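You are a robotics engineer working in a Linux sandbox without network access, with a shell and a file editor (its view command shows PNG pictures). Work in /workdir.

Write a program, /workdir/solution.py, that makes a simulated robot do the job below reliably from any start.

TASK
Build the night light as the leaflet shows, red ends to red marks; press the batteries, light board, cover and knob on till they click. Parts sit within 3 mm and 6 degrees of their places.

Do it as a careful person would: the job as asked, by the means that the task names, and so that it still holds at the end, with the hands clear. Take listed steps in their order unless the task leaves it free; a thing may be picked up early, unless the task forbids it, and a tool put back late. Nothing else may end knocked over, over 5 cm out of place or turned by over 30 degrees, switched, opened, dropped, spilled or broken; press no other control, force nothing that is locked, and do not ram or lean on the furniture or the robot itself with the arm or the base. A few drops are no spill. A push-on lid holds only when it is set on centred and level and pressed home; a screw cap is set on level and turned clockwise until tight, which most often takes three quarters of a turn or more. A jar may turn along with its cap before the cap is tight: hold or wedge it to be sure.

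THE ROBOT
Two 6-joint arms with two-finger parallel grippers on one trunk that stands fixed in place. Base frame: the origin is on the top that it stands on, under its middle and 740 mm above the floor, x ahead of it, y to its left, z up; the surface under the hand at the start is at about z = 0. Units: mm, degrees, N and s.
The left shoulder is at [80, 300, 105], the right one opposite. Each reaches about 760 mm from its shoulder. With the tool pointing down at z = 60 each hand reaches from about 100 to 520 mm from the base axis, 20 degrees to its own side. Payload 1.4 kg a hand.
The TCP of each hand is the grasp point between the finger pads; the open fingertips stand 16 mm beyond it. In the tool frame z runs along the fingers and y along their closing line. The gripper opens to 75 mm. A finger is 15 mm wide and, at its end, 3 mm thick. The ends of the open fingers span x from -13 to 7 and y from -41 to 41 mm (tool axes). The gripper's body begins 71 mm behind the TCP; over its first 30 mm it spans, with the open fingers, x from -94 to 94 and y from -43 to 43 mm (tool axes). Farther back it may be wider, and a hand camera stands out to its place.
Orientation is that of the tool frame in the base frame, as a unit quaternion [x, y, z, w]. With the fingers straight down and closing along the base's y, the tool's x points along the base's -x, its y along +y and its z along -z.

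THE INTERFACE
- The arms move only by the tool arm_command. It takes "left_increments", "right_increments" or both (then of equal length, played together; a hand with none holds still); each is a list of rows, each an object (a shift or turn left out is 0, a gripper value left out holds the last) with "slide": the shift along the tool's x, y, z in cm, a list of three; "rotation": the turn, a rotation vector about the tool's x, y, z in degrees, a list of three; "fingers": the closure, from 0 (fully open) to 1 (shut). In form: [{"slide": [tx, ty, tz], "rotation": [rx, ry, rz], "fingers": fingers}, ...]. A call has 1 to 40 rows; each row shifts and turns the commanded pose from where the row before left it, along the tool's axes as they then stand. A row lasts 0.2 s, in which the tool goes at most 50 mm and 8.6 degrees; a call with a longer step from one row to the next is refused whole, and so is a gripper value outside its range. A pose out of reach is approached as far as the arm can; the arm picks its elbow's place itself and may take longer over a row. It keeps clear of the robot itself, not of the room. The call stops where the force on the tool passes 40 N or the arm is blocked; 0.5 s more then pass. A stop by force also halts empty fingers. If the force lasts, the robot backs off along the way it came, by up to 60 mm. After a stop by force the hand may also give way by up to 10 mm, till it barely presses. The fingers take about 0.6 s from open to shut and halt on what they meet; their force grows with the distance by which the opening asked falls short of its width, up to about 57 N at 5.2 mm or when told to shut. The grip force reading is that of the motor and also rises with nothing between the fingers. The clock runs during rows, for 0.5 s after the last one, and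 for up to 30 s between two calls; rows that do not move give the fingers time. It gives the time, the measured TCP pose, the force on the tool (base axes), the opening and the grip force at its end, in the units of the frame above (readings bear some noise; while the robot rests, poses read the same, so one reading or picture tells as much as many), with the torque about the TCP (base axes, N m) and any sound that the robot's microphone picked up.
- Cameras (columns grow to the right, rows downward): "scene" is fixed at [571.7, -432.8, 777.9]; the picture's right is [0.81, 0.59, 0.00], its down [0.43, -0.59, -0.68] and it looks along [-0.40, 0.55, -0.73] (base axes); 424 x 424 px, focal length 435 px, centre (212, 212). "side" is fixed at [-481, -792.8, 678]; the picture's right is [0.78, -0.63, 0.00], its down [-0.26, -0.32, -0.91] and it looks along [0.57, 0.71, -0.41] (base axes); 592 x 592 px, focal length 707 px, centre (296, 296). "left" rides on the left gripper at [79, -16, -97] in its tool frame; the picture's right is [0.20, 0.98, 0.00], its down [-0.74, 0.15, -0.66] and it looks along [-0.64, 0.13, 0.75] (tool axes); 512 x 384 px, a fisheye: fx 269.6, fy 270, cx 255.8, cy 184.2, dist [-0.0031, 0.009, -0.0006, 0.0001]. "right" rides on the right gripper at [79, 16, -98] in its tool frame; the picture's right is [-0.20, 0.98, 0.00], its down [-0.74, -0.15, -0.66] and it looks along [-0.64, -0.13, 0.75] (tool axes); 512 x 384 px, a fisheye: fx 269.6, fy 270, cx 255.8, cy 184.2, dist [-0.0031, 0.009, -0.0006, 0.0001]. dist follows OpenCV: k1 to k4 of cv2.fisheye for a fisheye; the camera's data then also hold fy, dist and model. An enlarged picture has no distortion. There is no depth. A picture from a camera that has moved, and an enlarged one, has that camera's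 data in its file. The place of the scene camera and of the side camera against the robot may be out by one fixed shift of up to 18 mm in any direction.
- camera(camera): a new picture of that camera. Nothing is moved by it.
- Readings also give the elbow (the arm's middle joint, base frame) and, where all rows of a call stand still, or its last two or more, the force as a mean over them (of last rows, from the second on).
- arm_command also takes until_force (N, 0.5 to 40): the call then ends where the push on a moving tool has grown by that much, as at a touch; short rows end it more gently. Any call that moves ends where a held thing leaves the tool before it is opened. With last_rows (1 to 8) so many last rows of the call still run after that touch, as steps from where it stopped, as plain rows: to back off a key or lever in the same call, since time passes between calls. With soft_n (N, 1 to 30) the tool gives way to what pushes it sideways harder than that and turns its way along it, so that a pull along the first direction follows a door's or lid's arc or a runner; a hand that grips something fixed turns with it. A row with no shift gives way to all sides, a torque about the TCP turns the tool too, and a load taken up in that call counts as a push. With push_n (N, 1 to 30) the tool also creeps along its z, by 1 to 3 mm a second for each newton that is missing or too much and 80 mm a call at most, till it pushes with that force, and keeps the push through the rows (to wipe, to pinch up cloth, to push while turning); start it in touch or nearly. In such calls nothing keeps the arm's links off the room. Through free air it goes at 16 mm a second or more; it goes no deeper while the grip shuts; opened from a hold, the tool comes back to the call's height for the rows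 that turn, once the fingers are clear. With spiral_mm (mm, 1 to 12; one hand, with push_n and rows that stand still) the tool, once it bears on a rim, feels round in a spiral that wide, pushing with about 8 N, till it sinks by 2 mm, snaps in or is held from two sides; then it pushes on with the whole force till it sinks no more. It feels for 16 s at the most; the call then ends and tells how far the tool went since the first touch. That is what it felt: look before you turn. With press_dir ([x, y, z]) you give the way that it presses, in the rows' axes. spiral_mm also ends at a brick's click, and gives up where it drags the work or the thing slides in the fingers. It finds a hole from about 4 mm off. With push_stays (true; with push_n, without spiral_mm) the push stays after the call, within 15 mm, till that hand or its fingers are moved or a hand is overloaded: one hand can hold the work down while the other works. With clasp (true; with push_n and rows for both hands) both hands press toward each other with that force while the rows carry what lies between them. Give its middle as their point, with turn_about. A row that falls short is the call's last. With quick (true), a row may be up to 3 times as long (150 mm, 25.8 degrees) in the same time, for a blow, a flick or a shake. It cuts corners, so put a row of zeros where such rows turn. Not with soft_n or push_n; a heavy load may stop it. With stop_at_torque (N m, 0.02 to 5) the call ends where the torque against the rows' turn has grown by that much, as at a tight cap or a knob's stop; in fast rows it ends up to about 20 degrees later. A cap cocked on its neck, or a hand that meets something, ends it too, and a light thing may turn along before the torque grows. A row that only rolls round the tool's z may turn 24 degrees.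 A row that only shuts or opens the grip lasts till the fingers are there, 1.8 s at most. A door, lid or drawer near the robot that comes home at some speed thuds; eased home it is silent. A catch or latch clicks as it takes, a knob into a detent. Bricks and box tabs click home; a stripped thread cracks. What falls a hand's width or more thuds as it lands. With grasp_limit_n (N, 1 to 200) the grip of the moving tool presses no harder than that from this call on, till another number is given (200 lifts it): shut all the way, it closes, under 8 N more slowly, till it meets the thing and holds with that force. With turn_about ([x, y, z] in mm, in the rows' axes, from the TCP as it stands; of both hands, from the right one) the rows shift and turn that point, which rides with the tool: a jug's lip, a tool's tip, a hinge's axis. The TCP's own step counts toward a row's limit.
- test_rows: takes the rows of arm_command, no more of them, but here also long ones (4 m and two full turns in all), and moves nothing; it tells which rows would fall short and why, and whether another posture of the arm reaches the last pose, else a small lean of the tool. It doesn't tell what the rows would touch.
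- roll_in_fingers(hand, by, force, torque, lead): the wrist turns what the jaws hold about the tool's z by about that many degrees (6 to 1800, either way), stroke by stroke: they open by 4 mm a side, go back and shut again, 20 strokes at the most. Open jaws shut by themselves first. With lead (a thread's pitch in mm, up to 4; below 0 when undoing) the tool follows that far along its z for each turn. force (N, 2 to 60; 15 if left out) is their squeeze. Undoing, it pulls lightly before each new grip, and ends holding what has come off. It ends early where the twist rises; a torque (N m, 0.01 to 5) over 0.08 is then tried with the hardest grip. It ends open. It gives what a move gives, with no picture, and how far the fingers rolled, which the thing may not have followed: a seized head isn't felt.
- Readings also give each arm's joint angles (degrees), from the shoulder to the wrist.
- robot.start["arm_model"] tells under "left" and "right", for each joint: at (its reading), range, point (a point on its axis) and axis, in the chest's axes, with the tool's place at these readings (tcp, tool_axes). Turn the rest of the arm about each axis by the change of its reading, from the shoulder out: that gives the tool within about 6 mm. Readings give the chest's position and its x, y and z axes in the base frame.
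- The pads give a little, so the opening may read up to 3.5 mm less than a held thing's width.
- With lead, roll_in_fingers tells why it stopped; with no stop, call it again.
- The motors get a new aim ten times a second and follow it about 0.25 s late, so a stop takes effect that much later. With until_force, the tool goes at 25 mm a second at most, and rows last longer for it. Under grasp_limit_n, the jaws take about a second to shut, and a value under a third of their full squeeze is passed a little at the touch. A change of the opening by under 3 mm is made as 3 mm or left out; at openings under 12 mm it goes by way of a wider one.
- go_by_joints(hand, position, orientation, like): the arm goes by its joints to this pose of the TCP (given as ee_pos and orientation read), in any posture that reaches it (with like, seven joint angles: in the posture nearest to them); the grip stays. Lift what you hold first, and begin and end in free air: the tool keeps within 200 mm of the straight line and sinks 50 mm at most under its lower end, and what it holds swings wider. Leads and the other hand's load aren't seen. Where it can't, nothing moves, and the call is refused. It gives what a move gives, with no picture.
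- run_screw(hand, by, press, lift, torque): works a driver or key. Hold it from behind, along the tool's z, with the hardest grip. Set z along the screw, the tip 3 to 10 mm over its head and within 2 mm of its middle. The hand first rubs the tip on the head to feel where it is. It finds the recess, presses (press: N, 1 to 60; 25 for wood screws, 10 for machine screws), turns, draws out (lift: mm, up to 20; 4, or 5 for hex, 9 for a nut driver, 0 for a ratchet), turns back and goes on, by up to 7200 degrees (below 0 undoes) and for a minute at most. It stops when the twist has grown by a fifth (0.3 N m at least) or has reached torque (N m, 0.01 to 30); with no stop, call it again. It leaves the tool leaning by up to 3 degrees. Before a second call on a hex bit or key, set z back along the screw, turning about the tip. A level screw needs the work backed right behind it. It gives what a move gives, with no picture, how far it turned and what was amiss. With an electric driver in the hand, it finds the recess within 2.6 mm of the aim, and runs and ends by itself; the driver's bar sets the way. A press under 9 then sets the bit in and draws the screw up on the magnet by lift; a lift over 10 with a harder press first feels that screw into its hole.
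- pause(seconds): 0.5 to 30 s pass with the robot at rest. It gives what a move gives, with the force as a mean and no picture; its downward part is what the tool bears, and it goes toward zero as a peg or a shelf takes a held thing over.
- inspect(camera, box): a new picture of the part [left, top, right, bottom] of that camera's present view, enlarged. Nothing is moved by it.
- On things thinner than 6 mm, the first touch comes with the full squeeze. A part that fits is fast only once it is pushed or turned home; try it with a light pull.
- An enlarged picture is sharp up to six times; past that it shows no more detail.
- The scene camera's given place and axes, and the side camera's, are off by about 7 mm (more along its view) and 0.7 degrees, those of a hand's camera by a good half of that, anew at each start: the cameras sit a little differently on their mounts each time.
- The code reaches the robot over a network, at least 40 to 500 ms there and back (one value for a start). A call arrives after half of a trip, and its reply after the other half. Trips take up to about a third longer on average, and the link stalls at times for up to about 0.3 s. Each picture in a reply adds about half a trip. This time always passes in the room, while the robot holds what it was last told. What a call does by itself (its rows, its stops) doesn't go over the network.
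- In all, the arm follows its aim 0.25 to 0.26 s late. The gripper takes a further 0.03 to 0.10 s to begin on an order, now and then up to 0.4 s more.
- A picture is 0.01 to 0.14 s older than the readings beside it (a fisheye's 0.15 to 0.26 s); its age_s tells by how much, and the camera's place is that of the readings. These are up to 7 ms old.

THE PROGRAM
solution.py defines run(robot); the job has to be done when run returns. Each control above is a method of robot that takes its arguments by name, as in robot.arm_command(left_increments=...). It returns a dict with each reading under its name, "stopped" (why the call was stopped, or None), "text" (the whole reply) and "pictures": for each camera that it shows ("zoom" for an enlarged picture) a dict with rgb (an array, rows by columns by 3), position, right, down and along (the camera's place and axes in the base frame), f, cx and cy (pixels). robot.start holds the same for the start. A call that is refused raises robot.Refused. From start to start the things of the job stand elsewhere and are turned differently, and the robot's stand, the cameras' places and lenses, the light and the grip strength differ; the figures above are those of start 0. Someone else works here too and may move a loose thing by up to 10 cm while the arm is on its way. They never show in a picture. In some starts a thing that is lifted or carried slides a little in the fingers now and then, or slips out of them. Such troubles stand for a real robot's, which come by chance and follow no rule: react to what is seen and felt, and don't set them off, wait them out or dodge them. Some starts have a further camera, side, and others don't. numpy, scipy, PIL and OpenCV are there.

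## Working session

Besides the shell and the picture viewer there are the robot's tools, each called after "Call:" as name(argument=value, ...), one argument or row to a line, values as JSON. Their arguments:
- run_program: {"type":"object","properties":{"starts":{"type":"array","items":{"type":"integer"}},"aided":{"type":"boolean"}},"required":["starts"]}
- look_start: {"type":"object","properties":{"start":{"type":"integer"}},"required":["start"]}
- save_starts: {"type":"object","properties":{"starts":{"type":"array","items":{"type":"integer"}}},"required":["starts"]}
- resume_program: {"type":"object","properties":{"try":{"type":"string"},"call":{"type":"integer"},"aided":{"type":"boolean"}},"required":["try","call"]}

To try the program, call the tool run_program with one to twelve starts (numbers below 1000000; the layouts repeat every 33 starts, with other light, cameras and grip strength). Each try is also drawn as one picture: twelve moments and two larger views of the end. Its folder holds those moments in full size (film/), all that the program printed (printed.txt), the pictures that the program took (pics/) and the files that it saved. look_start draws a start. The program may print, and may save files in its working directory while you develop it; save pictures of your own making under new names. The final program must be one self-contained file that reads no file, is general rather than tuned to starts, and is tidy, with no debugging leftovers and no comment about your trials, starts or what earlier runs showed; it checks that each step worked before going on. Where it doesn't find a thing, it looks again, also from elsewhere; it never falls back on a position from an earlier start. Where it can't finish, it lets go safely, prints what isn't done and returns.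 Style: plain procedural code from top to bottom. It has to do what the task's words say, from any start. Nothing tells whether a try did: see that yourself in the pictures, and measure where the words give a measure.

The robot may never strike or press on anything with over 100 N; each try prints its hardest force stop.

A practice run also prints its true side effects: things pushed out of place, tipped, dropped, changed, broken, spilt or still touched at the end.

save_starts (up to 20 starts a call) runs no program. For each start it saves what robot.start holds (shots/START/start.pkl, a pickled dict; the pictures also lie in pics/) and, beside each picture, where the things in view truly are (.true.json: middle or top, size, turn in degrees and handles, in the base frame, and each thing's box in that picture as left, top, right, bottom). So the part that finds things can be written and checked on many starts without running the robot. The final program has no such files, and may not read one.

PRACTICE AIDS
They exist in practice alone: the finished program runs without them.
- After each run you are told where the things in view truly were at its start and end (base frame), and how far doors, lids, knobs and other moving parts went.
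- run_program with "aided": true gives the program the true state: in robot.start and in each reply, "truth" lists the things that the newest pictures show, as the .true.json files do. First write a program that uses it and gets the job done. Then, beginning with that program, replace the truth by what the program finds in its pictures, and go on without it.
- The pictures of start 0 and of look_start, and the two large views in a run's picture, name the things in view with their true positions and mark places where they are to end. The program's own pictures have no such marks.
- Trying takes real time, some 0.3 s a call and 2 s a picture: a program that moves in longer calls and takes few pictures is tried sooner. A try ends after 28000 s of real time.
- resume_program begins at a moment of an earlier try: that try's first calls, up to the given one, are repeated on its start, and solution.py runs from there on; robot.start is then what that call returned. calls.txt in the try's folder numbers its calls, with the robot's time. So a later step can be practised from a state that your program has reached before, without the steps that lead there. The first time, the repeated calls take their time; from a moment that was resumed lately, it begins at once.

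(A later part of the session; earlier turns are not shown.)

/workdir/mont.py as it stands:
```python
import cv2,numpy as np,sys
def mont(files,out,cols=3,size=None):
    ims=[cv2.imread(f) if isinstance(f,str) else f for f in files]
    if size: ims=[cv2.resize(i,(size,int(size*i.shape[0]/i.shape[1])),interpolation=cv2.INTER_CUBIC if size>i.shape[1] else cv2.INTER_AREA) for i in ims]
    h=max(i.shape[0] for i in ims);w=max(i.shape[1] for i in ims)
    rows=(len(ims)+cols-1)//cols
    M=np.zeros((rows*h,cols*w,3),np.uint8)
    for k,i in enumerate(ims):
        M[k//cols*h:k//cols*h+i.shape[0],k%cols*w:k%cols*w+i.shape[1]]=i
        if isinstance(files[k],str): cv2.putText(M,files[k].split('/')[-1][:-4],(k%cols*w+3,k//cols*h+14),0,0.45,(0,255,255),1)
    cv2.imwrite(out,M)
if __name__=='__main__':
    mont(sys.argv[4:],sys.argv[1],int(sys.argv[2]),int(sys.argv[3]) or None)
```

```bash
cd /workdir; cat lib/40_belief.py lib/50_room.py lib/55_motion.py
```

```text
# ---------------------------------------------------------------- what is known: one Kalman filter for arms and things

ARM_PART = {hand: np.arange(22) + 22 * n for n, hand in enumerate(SIDE)}
THING_PART = {name: np.arange(6) + 44 + 6 * n for n, name in enumerate(MODELS)}


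def arm_errors(job, hand):
    return job["state"][ARM_PART[hand]]


def tool_pose(job, hand):
    return true_frames(arm_errors(job, hand), job["arms"][hand]["q"], hand)[-1]


def camera_pose(job, hand):
    return tool_pose(job, hand) @ job["arms"][hand]["mount"]


def thing_pose(job, name):
    if name in job["fitted"]:
        holder, place = job["fitted"][name]
        return thing_pose(job, holder) @ place
    return job["anchors"][name] @ nudge(job["state"][THING_PART[name]])


def thing_poses(job):
    """Poses of all the things that are known and in no hand."""
    return {name: thing_pose(job, name) for name in (*job["anchors"], *job["fitted"])}


def expect(job, name, T, doubt):
    """Forget what was known of a thing, and take it to be about at T."""
    part = THING_PART[name]
    job["fitted"].pop(name, None)
    job["anchors"][name], job["state"][part] = T, 0
    job["doubt"][part], job["doubt"][:, part] = 0, 0
    job["doubt"][np.ix_(part, part)] = doubt


def place_of(job, name):
    holder, place = PLACES[name]
    return thing_pose(job, holder) @ place


def loosen(job, name, mm, degrees):
    """Allow for a thing having slid on the table."""
    part = THING_PART[name]
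    job["doubt"][np.ix_(part, part)] += spread((mm, mm, 0), (0, 0, degrees))


def predict(job, hand, name, state):
    """A thing's pose in the frame of a hand's camera, and how that depends on the state."""
    part, arm = np.r_[ARM_PART[hand], THING_PART[name]], job["arms"][hand]
    states = state[part] + 0.01 * np.eye(29, 28, -1)
    T = inv(true_frames(states[:, :22], np.tile(arm["q"], (29, 1)), hand)[-1] @ arm["mount"]) @ job["anchors"][name] @ nudge(states[:, 22:])
    slopes = np.zeros((6, len(state)))
    slopes[:, part] = gap(T[0], T[1:]).T / 0.01
    return T[0], slopes


def renew_left_over(job, hand):
    """The unexplained part of an arm's error holds only near where it was last seen."""
    arm, part = job["arms"][hand], ARM_PART[hand][LEFT_OVER]
    keep = 0.8 * np.exp(-length((arm["q"] - arm["looked from"]) * JOINT_TRAVEL) / 200)
    arm["looked from"] = arm["q"]
    job["state"][part] *= keep
    job["doubt"][part] *= keep
    job["doubt"][:, part] *= keep
    job["doubt"][part, part] += (1 - keep ** 2) * ARM_SPREAD[LEFT_OVER] ** 2


def believe(job, hand, name, fit):
    """Take in a thing's fitted pose, unless it is too unlike what was expected."""
    state, doubt = job["state"], job["doubt"]
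    noise = fit["doubt"] + spread(0.15 + length(fit["pose"][:3, 3]) / 2000, 0.15)
    for _ in range(3):
        T, slopes = predict(job, hand, name, state)
        surprise = gap(T, fit["pose"]) + slopes @ (state - job["state"])
        weight = inv(slopes @ doubt @ slopes.T + noise)
        oddness = surprise @ weight @ surprise
        if oddness > 16:
            weight = inv(slopes @ doubt @ slopes.T + noise * oddness / 16)
        gain = doubt @ slopes.T @ weight
        state = job["state"] + gain @ surprise
    fit["oddness"] = oddness
    if oddness > 80:
        return False
    doubt = doubt - gain @ slopes @ doubt
    job["state"], job["doubt"] = state, (doubt + doubt.T) / 2
    return True


# ---------------------------------------------------------------- keeping clear

def along(T, start, end, radius, count):
    """A row of balls (x, y, z, radius) fixed to the frames T."""
    centres = apply(T, np.linspace(start, end, count))
    return np.concatenate([centres, np.full(centres.shape[:-1] + (1,), float(radius))], -1)


def hand_balls(hand, opening):
    """Balls (x, y, z, radius) that cover the hand, in the tool's frame."""
    finger = ((14, -3.5, 4.5, 1.5, 2), (8, -9, 4, 2.2, 2.5), (2, -14, 3.5, 2.6, 3), (-5, -20, 3, 3.3, 4),
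              (-13, -26, 2, 4.4, 5), (-24, -35, 0, 7, 8), (-36, -45, -2, 10, 11), (-52, -80, -5, 14, 17))
    balls = [(x, side * (opening / 2 + y), z, r) for z, x0, x1, y, r in finger for x in np.linspace(x0, x1, 3) for side in (-1, 1)]
    balls += [(x, y, -78, 25) for x in (-76, -44, -12) for y in (-27, 27)] + [(-44, 0, -112, 38), (-44, 0, -145, 38)]
    return np.array(balls + [(x, -SIDE[hand] * y, z, r) for x, y, z, r in ((84, 16, -106, 25), (52, 8, -114, 16), (20, 0, -120, 18))])


def load_balls(name, grip):
    """Small balls along the edges of a held thing, in the tool's frame."""
    points = MODELS[name]["points"]
    low, high = points.min(0), points.max(0)
    grid = box(*(np.linspace(a, b, 2 + int((b - a) / 35)) for a, b in zip(low, high)))
    return np.c_[apply(grip, grid), np.ones(len(grid))]


def body_balls(job, hand, q, balls):
    """At the joint angles q: the balls of the upper arm, and those of the rest of the arm with the given tool balls."""
    upper, fore, wrist, housing, tool = true_frames(arm_errors(job, hand), q, hand)
    centres = apply(tool, balls[:, :3])
    outer = [np.concatenate([centres, np.broadcast_to(balls[:, 3:], centres.shape[:-1] + (1,))], -1),
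             along(wrist, (0, 0, 0), (-25, 0, WRIST), 55, 2), along(fore, (-45, 0, 20), (-10, 0, FORE - 50), 48, 5)]
    return along(upper, (0, 0, 0), (0, 0, UPPER), 48, 6), np.concatenate(outer, -2)


def surroundings(job, hand, poses):
    """What an arm has to keep clear of, with the things at the given poses."""
    shapes = [(BULK[name], T) for name, T in poses.items()] + [(PLATE, FOOT[h] @ shift(z=-105)) for h in SIDE]
    planes = [model["planes"] @ inv(T) for model, T in shapes]
    starts = np.cumsum([0] + [len(p) for p in planes])
    other = OTHER[hand]
    balls = [*body_balls(job, other, job["arms"][other]["q"], hand_balls(other, 75)[36:]),
             along(np.eye(4), (0, 0, 20), (0, 0, 60), 58, 2), along(np.eye(4), (-15, 0, 80), (-165, 0, 600), 36, 14)]
    balls += [along(FOOT[h], (0, 0, -80), (0, 0, -20), 50, 3) for h in SIDE]
    return {"planes": np.vstack(planes).astype(np.float32), "balls": np.vstack(balls),
            "first": np.concatenate([start + model["first"] for start, (model, _) in zip(starts, shapes)]),
            "bounds": ConvexHull(job["known ground"]).equations, "floor": 0.0 if job["surveyed"] else 275.0}


def clearance(job, hand, q, balls, room):
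    """Least distance between the arm and the room at each of the joint angles q."""
    upper, outer = body_balls(job, hand, q, balls)
    centres, radii, n = outer[..., :3], outer[..., 3], len(balls)
    outside = centres.astype(np.float32) @ room["planes"][:, :3].T + room["planes"][:, 3]
    free = np.maximum.reduceat(outside, room["first"], axis=-1).min(-1)
    free = np.minimum(free, WALL_GAP - (centres[..., :2] @ room["bounds"][:, :2].T + room["bounds"][:, 2]).max(-1))
    free = np.minimum(free, centres[..., 2] - room["floor"] + 1.5 * (radii < 3.5))
    squares = np.sum(centres ** 2, -1)[..., None] + np.sum(room["balls"][:, :3] ** 2, -1) - 2 * centres @ room["balls"][:, :3].T
    free = np.minimum(free, (np.sqrt(np.abs(squares)) - room["balls"][:, 3]).min(-1))
    own = length(centres[..., :n, None, :] - upper[..., None, :, :3]) - upper[..., None, :, 3]
    free[..., :n] = np.minimum(free[..., :n], own.min(-1))
    return (free - radii).min(-1)


PLATE = model_of([(box((-40, 40), (-102, 102), (0, 12)), "dark")])
OTHER = {"left": "right", "right": "left"}
WALL_GAP = 175.0


def route(job, hand, goal, balls, room):
    """Joint angles to pass on the way to the goal, or None where no clear way is found."""
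    start = job["arms"][hand]["q"]
    ends = clearance(job, hand, np.array([start, goal]), balls, room)

    def free(a, b):
        q = np.linspace(a, b, 2 + int(np.abs((b - a) * JOINT_TRAVEL).sum() / 14))
        near = [end - 1.0 + 0.08 * np.abs((q - p) * JOINT_TRAVEL).sum(-1) for end, p in zip(ends, (start, goal))]
        need = np.minimum(22.0, np.minimum(*near))
        return all((clearance(job, hand, q[k::5], balls, room) > need[k::5]).all() for k in (2, 0, 4, 1, 3) if k < len(q))

    if free(start, goal):
        return [goal]
    random = job["random"]
    mix = random.uniform(-0.1, 1.1, (500, 6))
    mix[:250] = mix[:250, :1].round() + random.normal(0, 0.08, (250, 6))
    stops = start + mix * (goal - start) + random.normal(0, 1, (500, 6)) * [12, 10, 10, 12, 12, 12] * random.uniform(0.2, 2, (500, 1))
    stops += random.uniform(0, 1, (500, 1)) * [0, 1, 1, 1, 1, 0] * (PARKED[hand] - stops)
    stops = stops[joint_room(stops) > 3]
    stops = stops[clearance(job, hand, stops, balls, room) > 25]
    first, last = (length((stops - end) * JOINT_TRAVEL) for end in (start, goal))
    for stop in stops[np.argsort(first + last)[:40]]:
        if free(stop, goal) and free(start, stop):
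            return [stop, goal]
    outs = [stop for stop in stops[np.argsort(first)[:50:2]] if free(start, stop)]
    ins = [stop for stop in stops[np.argsort(last)[:50:2]] if free(stop, goal)]
    for a in outs[::2]:
        for b in ins[::2]:
            if free(a, b):
                return [a, b, goal]
    for a in outs[-3:]:
        for b in ins[-3:]:
            high = [np.r_[end[0], PARKED[hand][1:5], end[5]] for end in (a, b)]
            if free(a, high[0]) and free(*high) and free(high[1], b):
                return [a, *high, b, goal]
    return None


JOINT_TRAVEL = np.array([6.5, 6.5, 6.0, 4.5, 3.0, 2.0])
PARKED = {hand: np.array([8 * side, -35, 88, 80, 0, 0]) for hand, side in SIDE.items()}


# ---------------------------------------------------------------- moving

FRICTION = 0.18
STIFFNESS = np.array([80, 80, 80, 10, 10, 10])


class Trouble(Exception):
    pass


def read_pose(reply, hand):
    return pose(Rotation.from_quat(reply[hand + "_orientation"]).as_matrix(), reply[hand + "_ee_pos"])


def take_readings(job, reply):
    for hand, arm in job["arms"].items():
        arm["read"] = read_pose(reply, hand)
        arm["q"] = solve_joints(arm["read"], hand)
        arm["opening"] = reply[hand + "_opening"]
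        arm["force"] = np.array(reply.get(hand + "_mean force", reply[hand + "_force"]))
    job["clicks"] += any(sound in str(reply.get("heard")) for sound in ("snap", "click"))


def send(job, hand, joints, opening=None, **options):
    """Command the arm through these joint angles. Gives why it stopped, or None."""
    arm = job["arms"][hand]
    poses = frames(np.vstack([arm["aim"], joints]), hand)[-1]
    rows = [{"slide": (step[:3] / 10).tolist(), "rotation": step[3:].tolist()} for step in gap(poses[:-1], poses[1:]).round(6)]
    if opening is not None:
        rows[0]["fingers"] = float(np.clip(1 - opening / 75, 0, 1))
    for k in range(0, len(rows), 40):
        reply = job["robot"].arm_command(**{hand + "_increments": rows[k:k + 40]}, **options)
        take_readings(job, reply)
        if reply["stopped"]:
            arm["aim"] = arm["q"]
            return reply["stopped"]
    arm["aim"] = joints[-1]
    return None


def learn_droop(arm, moved):
    """In free air a joint trails its aim by its droop, and by its friction in the way that it moved."""
    lag = arm["aim"] - arm["q"]
    droop = arm["droop"] + 0.6 * ramp(np.abs(moved), 0.1, 0.3) * (lag - FRICTION * np.sign(moved) - arm["droop"])
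    arm["droop"] = np.clip(np.clip(droop, lag - 1.5 * FRICTION, lag + 1.5 * FRICTION), -2.5, 2.5)


def glide(job, hand, goal, stride=10.0, free=True, opening=None, **options):
    """Move the tool straight to a true pose, by at most stride mm a row."""
    arm, start = job["arms"][hand], tool_pose(job, hand)
    step, before = gap(start, goal), arm["q"]
    count = int(max(length(step[:3]) / stride, length(step[3:]) / 3)) + 1
    path = true_joints(arm_errors(job, hand), start @ nudge(step * np.arange(1, count + 1)[:, None] / count), hand)
    path += arm["droop"] + FRICTION * np.clip((path - before) / 0.25, -1, 1)
    lead = np.linspace(arm["aim"], path[0], 2 + int(np.abs(path[0] - arm["aim"]).max() / 3))[1:-1]
    stopped = send(job, hand, np.vstack([lead, path, path[-1], path[-1]]), opening, **options)
    if free and not stopped:
        learn_droop(arm, arm["q"] - before)
    return stopped


def settle(job, hand, goal, within=0.7, point=(0, 0, 0), tries=5):
    """Steer by the readings until a point of the tool is where it is at the true pose goal."""
    for _ in range(tries):
        miss = gap(tool_pose(job, hand) @ shift(*point), goal @ shift(*point))
        SAY(job, '    settle', miss)
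        if length(miss[:3]) < within and length(miss[3:]) < 0.8:
            return True
        glide(job, hand, goal)
    return False


def swing(job, hand, stops, stride=35.0, **options):
    """Move by the joints through these stops. Tells whether the arm got there."""
    arm, joints = job["arms"][hand], []
    q = arm["aim"]
    for stop in np.array(stops) + arm["droop"]:
        path = frames(np.linspace(q, stop, 41), hand)[-1]
        steps = gap(path[:-1], path[1:])
        count = int(1.5 * 40 * max(length(steps[:, :3]).max() / stride, length(steps[:, 3:]).max() / 8)) + 1
        ease = np.arange(1, count + 1) / count
        joints += list(q + (stop - q) * (ease ** 2 * (3 - 2 * ease))[:, None])
        moved, q = stop - q, stop
    if send(job, hand, np.array(joints + joints[-1:]), **options):
        return False
    if np.abs(arm["aim"] - arm["q"]).max() > 4:
        arm["aim"] = arm["q"]
        return False
    learn_droop(arm, moved / 5)
    return True


def arm_balls(job, hand, opening=None):
    """Balls that cover a hand and what it holds."""
    arm = job["arms"][hand]
    balls = hand_balls(hand, max(arm["opening"], opening or 0))
    return np.vstack([balls, load_balls(arm["holds"], arm["grip"])]) if arm["holds"] else balls


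def travel(job, hand, goal, opening=None):
    """Go round whatever is in the way to the joint angles goal. Tells whether the arm got there."""
    for _ in range(3):
        stops = route(job, hand, goal, arm_balls(job, hand, opening), surroundings(job, hand, thing_poses(job)))
        if stops and swing(job, hand, stops, 25.0 if job["arms"][hand]["holds"] else 40.0, opening=opening):
            return True
    return False


def park(job, hand):
    return length(job["arms"][hand]["q"] - PARKED[hand]) < 3 or travel(job, hand, PARKED[hand])


def set_fingers(job, hand, opening, **options):
    send(job, hand, [job["arms"][hand]["aim"]] * 3, opening, **options)


def yielding(job, hand, force, point):
    """By how many degrees the aims of the joints must lead them to press with this force at a point of the tool."""
    places = (frames(job["arms"][hand]["q"] + 0.01 * np.eye(7, 6, -1), hand)[-1] @ shift(*point))[:, :3, 3]
    levers = (places[1:] - places[0]) / np.radians(0.01) / 1000
    return np.degrees(levers @ force / STIFFNESS)
```

```bash
cd /workdir; cat lib/57_looking.py lib/60_grips.py lib/90_run.py
```

```text
# ---------------------------------------------------------------- looking with a hand's camera

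def zoom(job, hand, points, rim=10.0):
    """An enlarged picture that holds these points of the camera's frame, as far as they are in view."""
    lens = job["arms"][hand]["lens"]
    uv = project(lens, points)
    low, high = np.clip(uv.min(0) - rim, 0, lens["size"]), np.clip(uv.max(0) + rim, 0, lens["size"])
    side = np.clip(max(high - low), 56, 300)
    corner = np.clip((low + high - side) / 2, 0, lens["size"] - side)
    reply = job["robot"].inspect(camera=hand, box=[int(v) for v in (*corner, *(corner + side))])
    pic = prepare(reply["pictures"]["zoom"], job["arms"][hand]["tone"])
    pic["hand"] = model_of(hand_solids(job["arms"][hand]["opening"])), inv(job["arms"][hand]["mount"])
    return pic


def in_sight(job, hand, pic, but):
    """The shapes that the hand's camera may show, in its frame, save the named one."""
    arm, back = job["arms"][hand], inv(camera_pose(job, hand))
    things = {name: back @ T for name, T in thing_poses(job).items()}
    if arm["holds"]:
        things[arm["holds"]] = inv(arm["mount"]) @ arm["grip"]
    scene = [pic["hand"]]
    for name, T in things.items():
        uv = project(pic, apply(T, BULK[name]["points"]))
        if name != but and T[2, 3] > 0 and (uv.max(0) > 0).all() and (uv.min(0) < pic["size"]).all():
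            scene.append((MODELS[name], T))
    return scene


def pixel_doubt(pic, model, T, doubt):
    """By how many pixels the outline may be off."""
    corners = box(*zip(model["points"].min(0), model["points"].max(0)))
    moves = apply(T @ nudge(np.linalg.cholesky(doubt).T), corners)
    return float(np.median(length(length(project(pic, moves) - project(pic, apply(T, corners))).T)))


def fit_near(pic, model, T, doubt, others):
    """Fit a shape that is expected at T."""
    off = pixel_doubt(pic, model, T, doubt)
    wide = doubt * 4 + spread(0.5, 0.3)
    fits = [fit_pose(pic, model, T, wide, others, reaches=(14, 10, 8, 5, 4, 3) if off > 3 else (8, 6, 4, 3))]
    if off > 6 or fits[0]["share"] < 0.7:
        start = match_colours(pic, model, T, others, min(3 * off + 10, 150))[1]
        fits.append(fit_pose(pic, model, start, wide, others, T, (18, 14, 10, 8, 5, 4, 3, 3)))
    return max(fits, key=lambda fit: fit["share"] * fit["count"] ** 0.3)


def sighted(fit):
    return fit["share"] > 0.55 and fit["count"] >= 20


def observe(job, hand, name, pic=None):
    """Look at a thing where it is expected and take in what is seen. Tells whether it was there."""
    renew_left_over(job, hand)
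    T, slopes = predict(job, hand, name, job["state"])
    doubt, model = slopes @ job["doubt"] @ slopes.T, MODELS[name]
    if pic is None:
        pic = zoom(job, hand, apply(T, model["points"]), 8 + 2 * pixel_doubt(job["arms"][hand]["lens"], model, T, doubt))
    others = in_sight(job, hand, pic, name)
    fit = fit_near(pic, model, T, doubt, others)
    seen = sighted(fit) and believe(job, hand, name, fit)
    TRACE(job, "observe", name, pic, T, fit, others)
    return seen


def observe_held(job, hand, doubt, pic=None):
    """See how a thing sits in the fingers. Tells whether it is there."""
    arm = job["arms"][hand]
    name, T = arm["holds"], inv(arm["mount"]) @ arm["grip"]
    if pic is None:
        pic = zoom(job, hand, apply(T, MODELS[name]["points"]), 16)
    others = in_sight(job, hand, pic, name)
    fit = fit_near(pic, MODELS[name], T, doubt, others)
    if sighted(fit):
        arm["grip"] = arm["mount"] @ fit["pose"]
    TRACE(job, "held", name, pic, T, fit, others)
    return sighted(fit)


def find_mount(job, hand):
    """Find where the camera truly sits on the hand from the outline of the fingers at three openings."""
    arm = job["arms"][hand]
    T, doubt = inv(arm["mount"]), spread(4.5, 0.4)
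    for opening in (45, 15, 75):
        set_fingers(job, hand, opening)
        pic = zoom(job, hand, apply(T, box((-20, 6), (-opening / 2 - 12, opening / 2 + 12), (-35, 16))), 18)
        model, _ = pic["hand"]
        body = [(model_of([(box((-94, 20), (-80, 80), (-92, -50)), "dark")]), T)]
        fit = fit_pose(pic, model, T, doubt, body, reaches=(40, 30, 20, 14, 8, 5, 4, 3))
        TRACE(job, "mount", model, pic, T, fit, body)
        if fit["share"] > 0.7:
            T, doubt = fit["pose"], fit["doubt"] + spread(0.1, 0.02)
    arm["mount"] = inv(T)
    return doubt[0, 0] < 1


def view_quality(job, hand, q, points, distance):
    """From 0 to 1: how well the hand's camera shows each point from each of the joint angles q."""
    arm = job["arms"][hand]
    camera = true_frames(arm_errors(job, hand), q, hand)[-1] @ arm["mount"]
    local = apply(inv(camera), points)
    uv, far = project(arm["lens"], local), length(local)
    framed = ramp(uv[..., 1], 8, 30) * ramp(uv[..., 1], 165, 140) * ramp(np.abs(uv[..., 0] - 256), 235, 190)
    steep = ramp((camera[:, 2, 3:] - points[:, 2]) / far, 0.35, 0.7)
    return framed * steep / (1 + ((far - distance) / distance) ** 2 * np.where(far > distance, 2.0, 4.0))


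def choose_view(job, hand, points, weights, distance, unlike=None):
    """Go where the hand's camera shows most of the weighted points. Gives how well it shows each, or None."""
    arm, random = job["arms"][hand], job["random"]
    count = 1500
    targets = points[random.choice(len(points), count, p=weights / weights.sum())]
    aims = turn(Z, random.uniform(-180, 180, count)) @ turn(X, random.uniform(0, 55, count)) @ turn(Z, random.uniform(-180, 180, count))
    cameras = shift(*targets.T) @ aims @ DOWN @ shift(z=-distance * random.uniform(0.7, 1.8, count)) @ turn(X, -21)
    q = true_joints(arm_errors(job, hand), cameras @ inv(arm["mount"]), hand)
    q = q[joint_room(q) > 4]
    if not len(q):
        return None
    quality = view_quality(job, hand, q, points, distance)
    score = quality @ weights / (1 + length((q - arm["q"]) * JOINT_TRAVEL) / 1500)
    if unlike is not None:
        eyes = (frames(q, hand)[-1] @ arm["mount"])[:, :3, 3]
        score *= ramp(length(eyes - unlike), 40, 140)
    room, balls = surroundings(job, hand, thing_poses(job)), arm_balls(job, hand)
    order = np.argsort(-score)[:150]
    order = order[(score[order] > 0) & (clearance(job, hand, q[order], balls, room) > 25)]
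    for k in order[:4]:
        if travel(job, hand, q[k]):
            return quality[k]
    return None


# ---------------------------------------------------------------- choosing a grip

def grip_pose(x, y, tip, heading, pitch):
    """The tool in a part's frame: fingertips down to the height tip over (x, y), pitched about their closing line."""
    tool = turn(Z, heading) @ DOWN @ turn(Y, pitch)
    lowest = apply(tool, [(-5, 0, 16), (6, 0, 16), (-17, 0, 2)])[:, 2].min()
    pad = apply(tool, (0, 0, 11))
    return shift(x - pad[0], y - pad[1], tip - lowest) @ tool


def grips_of(name):
    """The ways to hold a part: the tool's pose in its frame, the width there, a cost, and whether it can be fitted so."""
    pitches, steepest = np.arange(-45, 31, 5.0), 35
    if name in BATTERIES:
        spots = [(x, 0, -5.3, heading, 14.2, abs(x) * 2, x == 0) for x in (0, -12, 12) for heading in (0, 180)]
        spots += [(0, 0, -5.3, heading, 50.0, 30, False) for heading in (90, -90)]
    elif name == "board":
        spots = [(x, 0, 4.5, heading, 36.0, abs(x), abs(x) < 15) for x in (0, -10, 10, -30, 30) for heading in (0, 180)]
    elif name == "cover":
        spots = [(x, 19, 33.5, heading, 49.4, abs(x), abs(x) < 15) for x in (0, -12, 12, -25, 25) for heading in (0, 180)]
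    elif name == "knob":
        spots = [(0, 0, 4.0, 0, 21.8, 0, True)]
    else:
        pitches, steepest = np.arange(-65, 66, 5.0), 65
        tips = {"wave": ((0, 32), (30, 32)), "hill": ((35, 55),), "mountain": ((0, 78), (36, 76)),
                "sun": ((0, 105), (20, 96), (28, 96))}[name]
        spots = [(x, 0, tip, 0, 4.0, abs(x) * 0.3, True) for offset, tip in tips for x in sorted({offset, -offset})]
    return [{"tool": grip_pose(x, y, tip, heading, pitch), "width": width, "cost": cost + 0.4 * abs(pitch) + 0.01 * pitch ** 2,
             "fits": fits and abs(pitch) <= steepest} for x, y, tip, heading, width, cost, fits in spots for pitch in pitches]


def likes_of(name):
    """The turns after which a part is as it was."""
    return turn(Z, np.arange(0, 360, 15) if name == "knob" else (0, 180) if name in PANELS else (0,))


GRIPS = {name: grips_of(name) for name in PLACES}
RISE = {"first battery": 38, "second battery": 38, "board": 30, "cover": 55, "knob": 28, **{name: 22 for name in PANELS}}


def rate_stands(job, hand, name, where, grips, poses, play):
    """How well the hand gets to each grip on the part at the pose where, and straight up from there.

    Gives a score for each grip (very low where it does not) and the best of the part's like poses for it."""
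    likes = where @ likes_of(name)
    tools = likes @ np.array([grip["tool"] for grip in grips])[:, None]
    q = true_joints(arm_errors(job, hand), shift(z=RISE[name] * np.array([0, 0.5, 1]))[:, None, None] @ tools, hand)
    reach = joint_room(q).min(0)
    score = np.full(reach.shape, -1000.0)
    room = surroundings(job, hand, {other: T for other, T in poses.items() if other != name})
    whole = surroundings(job, hand, {**poses, name: where})
    widths = np.array([grip["width"] for grip in grips])[:, None]
    for width in np.unique(widths):
        fit = (widths == width) & (reach > 2)
        if fit.any():
            balls = hand_balls(hand, min(75, max(width + play, 13)))
            free = clearance(job, hand, q[:, fit], balls, whole).min(0)
            wide = clearance(job, hand, q[:, fit], balls[30:], room).min(0)
            score[fit] = np.where(free > 0.5, 3 * np.minimum(wide, 12) + 3 * np.minimum(reach[fit], 10), -1000)
    return score.max(1), likes[score.argmax(1)]


def direct_plans(job, name, source, target, poses):
    """Ways for one hand to take a part from the source pose to its target, best first."""
    grips = [grip for grip in GRIPS[name] if grip["fits"]]
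    plans = []
    for hand in SIDE:
        set_down, ends = rate_stands(job, hand, name, target, grips, poses, 7)
        if set_down.max() > 0:
            pick_up, starts = rate_stands(job, hand, name, source, grips, poses, 12)
            plans += [{"hand": hand, "grip": grip, "source": a, "target": b, "score": s + t - grip["cost"]}
                      for grip, a, b, s, t in zip(grips, starts, ends, pick_up, set_down) if min(s, t) > 0]
    return sorted(plans, key=lambda plan: -plan["score"])


# ---------------------------------------------------------------- the job

def begin(robot):
    """All that the program knows and keeps up to date."""
    job = {"robot": robot, "random": np.random.default_rng(0), "clicks": 0, "surveyed": False, "anchors": {}, "fitted": {},
           "state": np.zeros(44 + 6 * len(MODELS)), "doubt": np.diag(np.r_[ARM_SPREAD, ARM_SPREAD, np.zeros(6 * len(MODELS))] ** 2),
           "arms": {hand: {"holds": None, "looked from": np.zeros(6)} for hand in SIDE}}
    take_readings(job, robot.start)
    for hand, arm in job["arms"].items():
        lens = prepare(robot.start["pictures"].get(hand) or robot.camera(camera=hand)["pictures"][hand])
        arm.update(aim=arm["q"], droop=np.zeros(6), lens=lens, tone=lens["tone"], mount=inv(arm["read"]) @ lens["camera"])
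    job["known ground"] = np.array([T[:2, 3] for hand, arm in job["arms"].items() for T in (FOOT[hand], arm["read"])])
    return job


def raise_hand(job, hand):
    """Up and back, where nothing on the table can be met."""
    arm = job["arms"][hand]
    q = arm["q"]
    outward = turn(Z, q[0]) @ turn(Y, -15) @ turn(Z, -q[0])
    lifted = shift(z=70) @ pose(outward[:3, :3] @ arm["read"][:3, :3], arm["read"][:3, 3])
    if glide(job, hand, lifted, 20.0) or not swing(job, hand, [np.r_[q[0], PARKED[hand][1:5], q[5]]]):
        raise Trouble("the " + hand + " arm is blocked")
```

```bash
cd /workdir; cat devlib/common.py devlib/exp3.py devlib/wrap.py lib.py; cat plan_test.py
```

```text
def truth_of(reply, name=None):
    return [(t['name'], t['centre'], t['yaw'], t['tilt'], t['foot_top_z']) for t in reply.get('truth', []) if name is None or TRUE.get(t['name']) == name.replace('second', 'first')]

def init_truth(job):
    seen = set()
    for t in job['robot'].start['truth']:
        name = TRUE[t['name']]
        if name in seen: name = 'second battery'
        seen.add(name)
        expect(job, name, true_pose(t), spread((2, 2, 0.2), (0.2, 0.2, 2)) if name not in PANELS else spread((2, 2, 0.3), (1.5, 0.3, 2)))
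    job['known ground'] = np.vstack([job['known ground']] + [T[:2, 3] for T in thing_poses(job).values()])
    job['surveyed'] = True

def look_at(job, hand, name, distance=220, unlike=None):
    T = thing_pose(job, name)
    pts = apply(T, box(*zip(MODELS[name]['points'].min(0), MODELS[name]['points'].max(0))))
    if choose_view(job, hand, pts, np.ones(8), distance, unlike) is None:
        SAY(job, 'no view of', name); return False
    return observe(job, hand, name)

def heard(job): return job['robot'].last.get('heard')
def state(job, hand, what):
    arm = job['arms'][hand]
    SAY(job, what, 'tool', tool_pose(job, hand)[:3, 3], 'lag', (arm['aim'] - arm['q']).round(1), 'F', arm['force'], 'open', arm['opening'], heard(job))

RIM = {"first battery": 11, "second battery": 11, "board": 4, "cover": 17, "knob": 12, **{n: 14 for n in PANELS}}
REST = {"first battery": 3.7, "second battery": 3.7, "board": 3, "cover": 3, "knob": 3, **{n: 0 for n in PANELS}}

def pick(job, plan, name):
    hand, grip = plan['hand'], plan['grip']
    arm = job['arms'][hand]
    like = inv(thing_pose(job, name)) @ plan['source']
    opening = min(75, grip['width'] + 20)
    hover = shift(z=RISE[name]) @ thing_pose(job, name) @ like @ grip['tool']
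    if not travel(job, hand, true_joints(arm_errors(job, hand), hover, hand), opening):
        SAY(job, 'no way'); return False
    for k in range(3):
        if not observe(job, hand, name): SAY(job, 'not seen')
        goal = thing_pose(job, name) @ like @ grip['tool']
        miss = gap(tool_pose(job, hand), shift(z=RISE[name]) @ goal)
        if length(miss[:3]) < 4: break
        glide(job, hand, shift(z=RISE[name]) @ goal)
    glide(job, hand, goal, 6)
    settle(job, hand, goal, 1.2)
    set_fingers(job, hand, 0)
    state(job, hand, 'closed')
    arm['holds'], arm['grip'] = name, inv(tool_pose(job, hand)) @ thing_pose(job, name) @ like
    del job['anchors'][name]
    glide(job, hand, shift(z=RISE[name]) @ goal, 6)
    observe_held(job, hand, spread(2, 3))
    SAY(job, truth_of(job['robot'].last, name), 'mine', (tool_pose(job, hand) @ arm['grip'])[:3, 3])
    return True

def put(job, plan, name):
    hand = plan['hand']; arm = job['arms'][hand]
    holder = PLACES[name][0]
    place = inv(thing_pose(job, holder)) @ plan['target']
    def tool_at(z): return thing_pose(job, holder) @ shift(z=z) @ place @ inv(arm['grip'])
    def rel(): return gap(thing_pose(job, holder) @ place, tool_pose(job, hand) @ arm['grip'])
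    if name == 'cover':
        for side in (1, -1):
            q = true_joints(arm_errors(job, hand), tool_at(RISE[name] + 10) @ shift(y=side * 105), hand)
            if joint_room(q) > 2 and clearance(job, hand, q[None], arm_balls(job, hand), surroundings(job, hand, thing_poses(job)))[0] > 5 and travel(job, hand, q):
                observe(job, hand, holder)
    if not travel(job, hand, true_joints(arm_errors(job, hand), tool_at(RISE[name]), hand)):
        SAY(job, 'no way'); return False
    observe_held(job, hand, spread(1, 1.5))
    if name != 'cover':
        observe(job, hand, holder)
    KEEP(job, 'hover ' + name)
    point = arm['grip'][:3, 3]
    for attempt in range(4):
        glide(job, hand, tool_at(RIM[name] + 3), 5)
        if name != 'cover':
            observe(job, hand, holder)
        settle(job, hand, tool_at(RIM[name] + 2), 0.6, point)
        glide(job, hand, tool_at(REST[name] - 3), 2, False)
        SAY(job, 'down', rel(), 'F', arm['force'], heard(job))
        if rel()[2] < REST[name] + 1.5: break
    start, clicks = arm['aim'], job['clicks']
    for F in ((4,) if name in PANELS else (5, 10, 15, 20, 25, 30)):
        aim = start + yielding(job, hand, np.array([0, 0, -F]), point)
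        stop = send(job, hand, np.vstack([np.linspace(arm['aim'], aim, 5)[1:]] + [aim] * 3))
        SAY(job, 'press', F, rel(), 'F', arm['force'], stop, heard(job))
        if stop or job['clicks'] > clicks: break
    send(job, hand, np.linspace(arm['aim'], start, 6)[1:])
    glide(job, hand, tool_pose(job, hand), 2, False)
    SAY(job, 'eased', rel(), 'F', arm['force'])
    set_fingers(job, hand, min(75, max(13, plan['grip']['width'] + 8)))
    arm['holds'] = None
    job['fitted'][name] = holder, place
    glide(job, hand, shift(z=RISE[name] + 10) @ tool_pose(job, hand), 8)
    if name == 'cover':
        expect(job, 'cover', thing_pose(job, 'cover'), spread((2, 2, 1), (0.5, 0.5, 1)))
        del job['anchors']['base']
        job['fitted']['base'] = 'cover', inv(place)
        holder = 'cover'
    observe(job, hand, holder)
    SAY(job, truth_of(job['robot'].last, name), truth_of(job['robot'].last, holder))
    return True

def run(robot):
    job = begin(robot)
    for hand in SIDE:
        raise_hand(job, hand)
        find_mount(job, hand)
    init_truth(job)
    for name in ('base', 'cover', 'board', 'base'):
        look_at(job, 'left', name)
    park(job, 'left')
    for name in ('rack', 'base', 'sun'):
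        look_at(job, 'right', name)
    park(job, 'right')
    for name in PLACES:
        plans = direct_plans(job, name, thing_pose(job, name), place_of(job, name), thing_poses(job))
        if not plans: SAY(job, 'no plan', name); continue
        SAY(job, '=====', name, plans[0]['hand'], plans[0]['score'], np.degrees(np.arccos(-plans[0]['grip']['tool'][2, 2])))
        park(job, OTHER[plans[0]['hand']])
        if pick(job, plans[0], name): put(job, plans[0], name)


# ---------------------------------------------------------------- development wrapper
import pickle, time, traceback, sys
np.set_printoptions(precision=1, suppress=True, linewidth=200)
TRUE = {'lamp base': 'base', 'slotted cover': 'cover', 'panel rack': 'rack', 'light board': 'board', 'battery': 'first battery', 'dimmer knob': 'knob', 'battery rest': 'rest', 'leaflet': 'leaflet', **{p + ' panel': p for p in PANELS}}
DEV = {'n': 0, 'traces': []}
def true_pose(t):
    return shift(*t['centre'][:2], t['foot_top_z'][0] + (7.1 if t['name'] == 'battery' else 0)) @ turn(Z, t['yaw'])
class Logged:
    def __init__(self, robot):
        self.r = robot; self.log = []; self.start = robot.start; self.Refused = robot.Refused; self.calls = 0; self.last = robot.start
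        self.log.append(('start', {}, self.strip(robot.start), 0))
    def strip(self, r):
        d = {k: v for k, v in r.items() if k != 'pictures'}
        d['pictures'] = {k: {a: b for a, b in p.items() if a != 'rgb'} for k, p in r.get('pictures', {}).items()}
        return d
    def __getattr__(self, name):
        f = getattr(self.r, name)
        def call(**kw):
            t = time.time()
            r = f(**kw)
            self.calls += 1; self.last = r
            self.log.append((name, kw, self.strip(r), time.time() - t))
            return r
        return call
def SAY(job, *a):
    r = job['robot']
    t = [e[2]['time_s'] for e in r.log[-8:] if 'time_s' in e[2]]
    print('[%d %.0fs]' % (r.calls, t[-1] if t else -1), *a)
def overlay(pic, model, poses, others):
    im = cv2.cvtColor(np.ascontiguousarray(pic['rgb']), cv2.COLOR_RGB2BGR)
    for T, c in poses:
        try:
            s = outline_samples(pic, model, T, others, 6.0)
            for u, v in project(pic, apply(T, s['P'])): cv2.circle(im, (int(round(u * 8)), int(round(v * 8))), 6, c, -1, cv2.LINE_AA, 3)
        except Exception: pass
    return im
def TRACE(job, tag, name, pic, T, fit, others):
    model = MODELS[name] if isinstance(name, str) else name
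    label = name if isinstance(name, str) else 'hand'
    DEV['n'] += 1
    SAY(job, '  #%d %s %s share %.2f n %d odd %.0f moved' % (DEV['n'], tag, label, fit['share'], fit['count'], fit.get('oddness', -1)), gap(T, fit['pose']))
    im = overlay(pic, model, [(T, (255, 0, 255)), (fit['pose'], (0, 255, 0))], others)
    cv2.putText(im, '%d %s %s %.2f' % (DEV['n'], tag, label, fit['share']), (4, 16), 0, 0.55, (0, 255, 255), 2)
    cv2.imwrite('t%03d.jpg' % DEV['n'], im, [cv2.IMWRITE_JPEG_QUALITY, 80])
    DEV['traces'].append({'n': DEV['n'], 'call': job['robot'].calls, 'tag': tag, 'name': label, 'T': T, 'fit': fit, 'q': {h: a['q'] for h, a in job['arms'].items()},
                          'mount': {h: a['mount'] for h, a in job['arms'].items()}, 'tone': pic['tone'],
                          'others': [(next((k for k, m in MODELS.items() if m is o), 'hand'), P) for o, P in others],
                          'opening': {h: a['opening'] for h, a in job['arms'].items()}})
def KEEP(job, tag):
    DEV.setdefault('jobs', {})[(job['robot'].calls, tag)] = pickle.dumps({k: ({h: {a: ({x: y for x, y in b.items() if isinstance(x, str) and x not in ('rgb', 'feature', 'balanced')} if a == 'lens' else b) for a, b in arm.items()} for h, arm in v.items()} if k == 'arms' else v) for k, v in job.items() if k not in ('robot', 'fixed')})
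real_run = run
def run(robot):
    r = Logged(robot); t = time.process_time()
    try:
        real_run(r)
    except Exception:
        traceback.print_exc(file=sys.stdout)
    finally:
        print('calls', r.calls, 'cpu %.0f' % (time.process_time() - t))
        pickle.dump({'log': r.log, **DEV}, open('log.pkl', 'wb'))
import json, glob, pickle, os, sys, time
for _f in sorted(glob.glob('/workdir/lib/*.py')): exec(compile(open(_f).read(), _f, 'exec'))
from mont import mont
np.set_printoptions(precision=2, suppress=True, linewidth=220)
TRUE = {'lamp base': 'base', 'slotted cover': 'cover', 'panel rack': 'rack', 'light board': 'board', 'battery': 'first battery', 'battery2': 'second battery', 'dimmer knob': 'knob', 'battery rest': 'rest', 'leaflet': 'leaflet', **{p + ' panel': p for p in PANELS}}
def true_pose(t):
    return shift(*t['centre'][:2], t['foot_top_z'][0] + (7.1 if t['name'] == 'battery' else 0)) @ turn(Z, t['yaw'])
def layout(s):
    th = {}
    for f in sorted(glob.glob(f'/workdir/shots/{s % 33}/pics/*.true.json')):
        for t in json.load(open(f))['things']:
            k = t['name']
            if k == 'battery' and 'battery' in th and np.hypot(*(np.array(th['battery']['centre']) - t['centre'])[:2]) > 10: k = 'battery2'
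            th[k] = t
    return {TRUE[k]: true_pose(t) for k, t in th.items()}
from lib import *
def arm_errors(job,hand): return np.zeros(22)
import lib; lib.arm_errors=arm_errors
for s in range(33):
    poses=layout(s); st=pickle.load(open(f'shots/{s}/start.pkl','rb'))
    job={'arms':{h:{'q':PARKED[h]} for h in SIDE},'surveyed':True,'random':np.random.default_rng(0)}
    job['known ground']=np.vstack([[FOOT[h][:2,3] for h in SIDE],[st[h+'_ee_pos'][:2] for h in SIDE]]+[apply(T,BULK[n]['points'])[:,:2]*.0+T[:2,3] for n,T in poses.items()])
    out=[]; t=time.time()
    for name in PLACES:
        target=poses['base']@PLACES[name]
        P=direct_plans(job,name,poses[name],target,poses)
        if P:
            p=P[0]; z=p['grip']['tool'][:3,2]; out.append('%s%d/%d'%(p['hand'][0],p['score'],np.degrees(np.arccos(-z[2])).round()))
        else:
            can=[h[0] for h in SIDE if rate_stands(job,h,name,poses[name],GRIPS[name],poses,12)[0].max()>0]; put=[h[0] for h in SIDE if rate_stands(job,h,name,target,[g for g in GRIPS[name] if g['fits']],poses,7)[0].max()>0]
            out.append('**%s>%s'%(''.join(can),''.join(put)))
        poses[name]=target
    print('%2d'%s,' '.join('%-8s'%o for o in out),'%.1fs'%(time.time()-t))
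```

```bash
cd /workdir; rm -f v/*.png; ls shots/3/pics; python3 mont.py v/m.png 4 400 shots/3/pics/000_scene.png shots/3/pics/000_left.png shots/3/pics/000_right.png shots/2/pics/000_scene.png shots/15/pics/000_scene.png shots/18/pics/000_scene.png shots/27/pics/000_scene.png shots/29/pics/000_scene.png; ls runs/; ls runs/011*/ | head -20; cat test_leaf.py | head -40
```

```text
000_left.json
000_left.png
000_left.true.json
000_right.json
000_right.png
000_right.true.json
000_scene.json
000_scene.png
000_scene.true.json
000_side.json
000_side.png
000_side.true.json
003_start0
004_start4
005_start4
006_start4
007_start0
007_start1
007_start3
008_start1
008_start10
009_start7
010_start7
011_start1
011_start7
runs/011_start1/:
calls.txt
film
film.png
log.pkl
pics
printed.txt
solution.py
t001.jpg
t002.jpg
t003.jpg
t004.jpg
t005.jpg
t006.jpg
t007.jpg
t008.jpg
t009.jpg
t010.jpg
t011.jpg
t012.jpg
from lib import *
rng=np.random.default_rng(0)
for s in range(33):
    st=pickle.load(open(f'shots/{s}/start.pkl','rb')); L=layout(s).get('leaflet'); out=[]
    for cam in ('scene','side'):
        if cam not in st['pictures']: continue
        t=time.time(); pic=prepare(st['pictures'][cam]); T,sc=spot_leaflet(pic,pic['camera'],rng); W=pic['camera']@T
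        out.append('%s %.2f %-40s %.1fs'%(cam,sc,str(gap(L,W).round()) if L is not None else str(W[:3,3].round()),time.time()-t))
    print(s,' | '.join(out))
```

View /workdir/v/m.png

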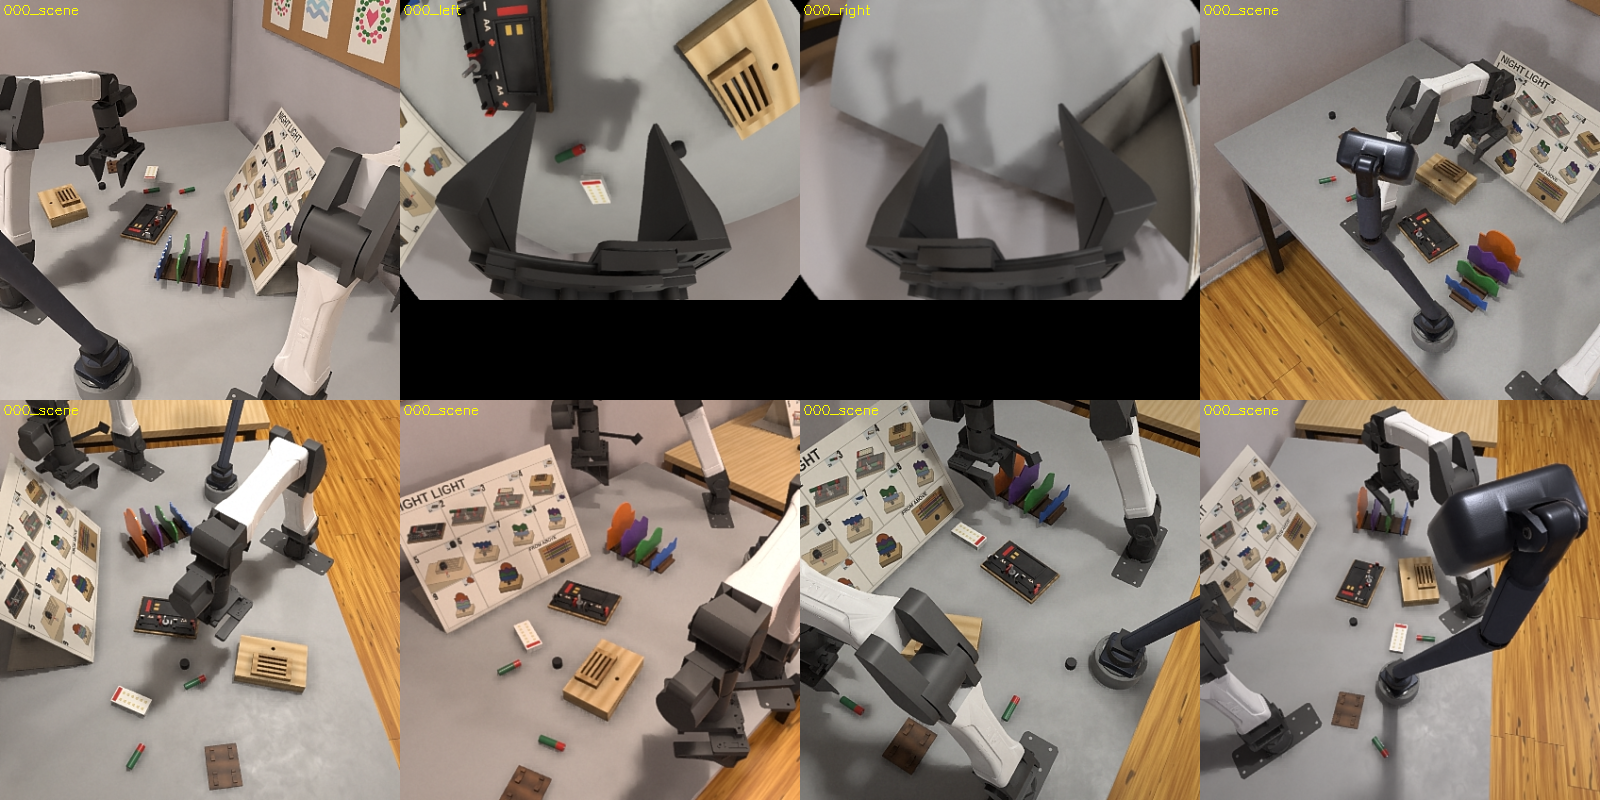

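```bash
cd /workdir; ls runs/011_start7/pics | head -8; ls runs/011_start7/pics | wc -l; head -12 runs/011_start7/calls.txt | cut -c1-200; cat runs/011_start7/pics/$(ls runs/011_start7/pics | grep json | sed -n 5p); echo; grep -n -i "sun\|no way" runs/011_start7/printed.txt | head -20; ls *.py; cat refit.py 2>/dev/null
```

```text
000_left.json
000_left.png
000_right.json
000_right.png
000_scene.json
000_scene.png
000_side.json
000_side.png
152
1 2.4 s arm_command
2 5.7 s arm_command
3 7.3 s arm_command
4 7.8 s inspect
5 9.7 s arm_command
6 10.1 s inspect
7 12.2 s arm_command
8 12.8 s inspect
9 15.5 s arm_command
10 18.9 s arm_command
11 20.5 s arm_command
12 20.9 s inspect
{"position": [8.8, 422.0, 368.1], "right": [-0.3184, 0.7591, 0.5678], "down": [0.4399, -0.4123, 0.7978], "along": [0.8397, 0.5038, -0.2027], "f": 552.7, "cx": 270.0, "cy": 206.7, "age_s": 0.196}
13:[32 74s]   #13 observe sun share 0.65 n 65 odd 3 moved [ 3.8  2.4  0.5  1.7 -0.7 -0.5]
184:[237 499s] ===== sun left 120.0 19.999999999999993
185:[239 504s]   #67 observe sun share 0.50 n 53 odd -1 moved [ 1.4  0.3 -0.5 -1.2 -0.2  0. ]
193:[247 518s]   #68 held sun share 0.41 n 47 odd -1 moved [-0.9  0.3  1.1  0.1 -0.3  0.2]
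194:[247 518s] [('sun panel', [386.0, -60.0, 91.0], -74.0, 2, [27.0, 156.0])] mine [389.4 -61.4  27.7]
195:[249 526s]   #69 held sun share 0.35 n 36 odd -1 moved [-0.1  0.3  0.3  0.1 -0.8  0.1]
205:[261 546s] [('sun panel', [242.0, 157.0, 104.0], -89.0, 0, [40.0, 168.0])] [('slotted cover', [278.0, 157.0, 32.0], 91.0, 0, [10.0, 54.0])]
armpic.py
calib_fit.py
calib_fit2.py
calib_views.py
colstat.py
dev.py
fing.py
fit_base0.py
fit_base1.py
fit_cover.py
fit_finger.py
fit_panels.py
fric.py
grip0.py
kinerr.py
lag.py
layouts.py
leaf.py
leaf2.py
lib.py
mont.py
plan_dbg.py
plan_test.py
pole.py
solution.py
stiff.py
test_leaf.py
truth_table.py
walls.py
```

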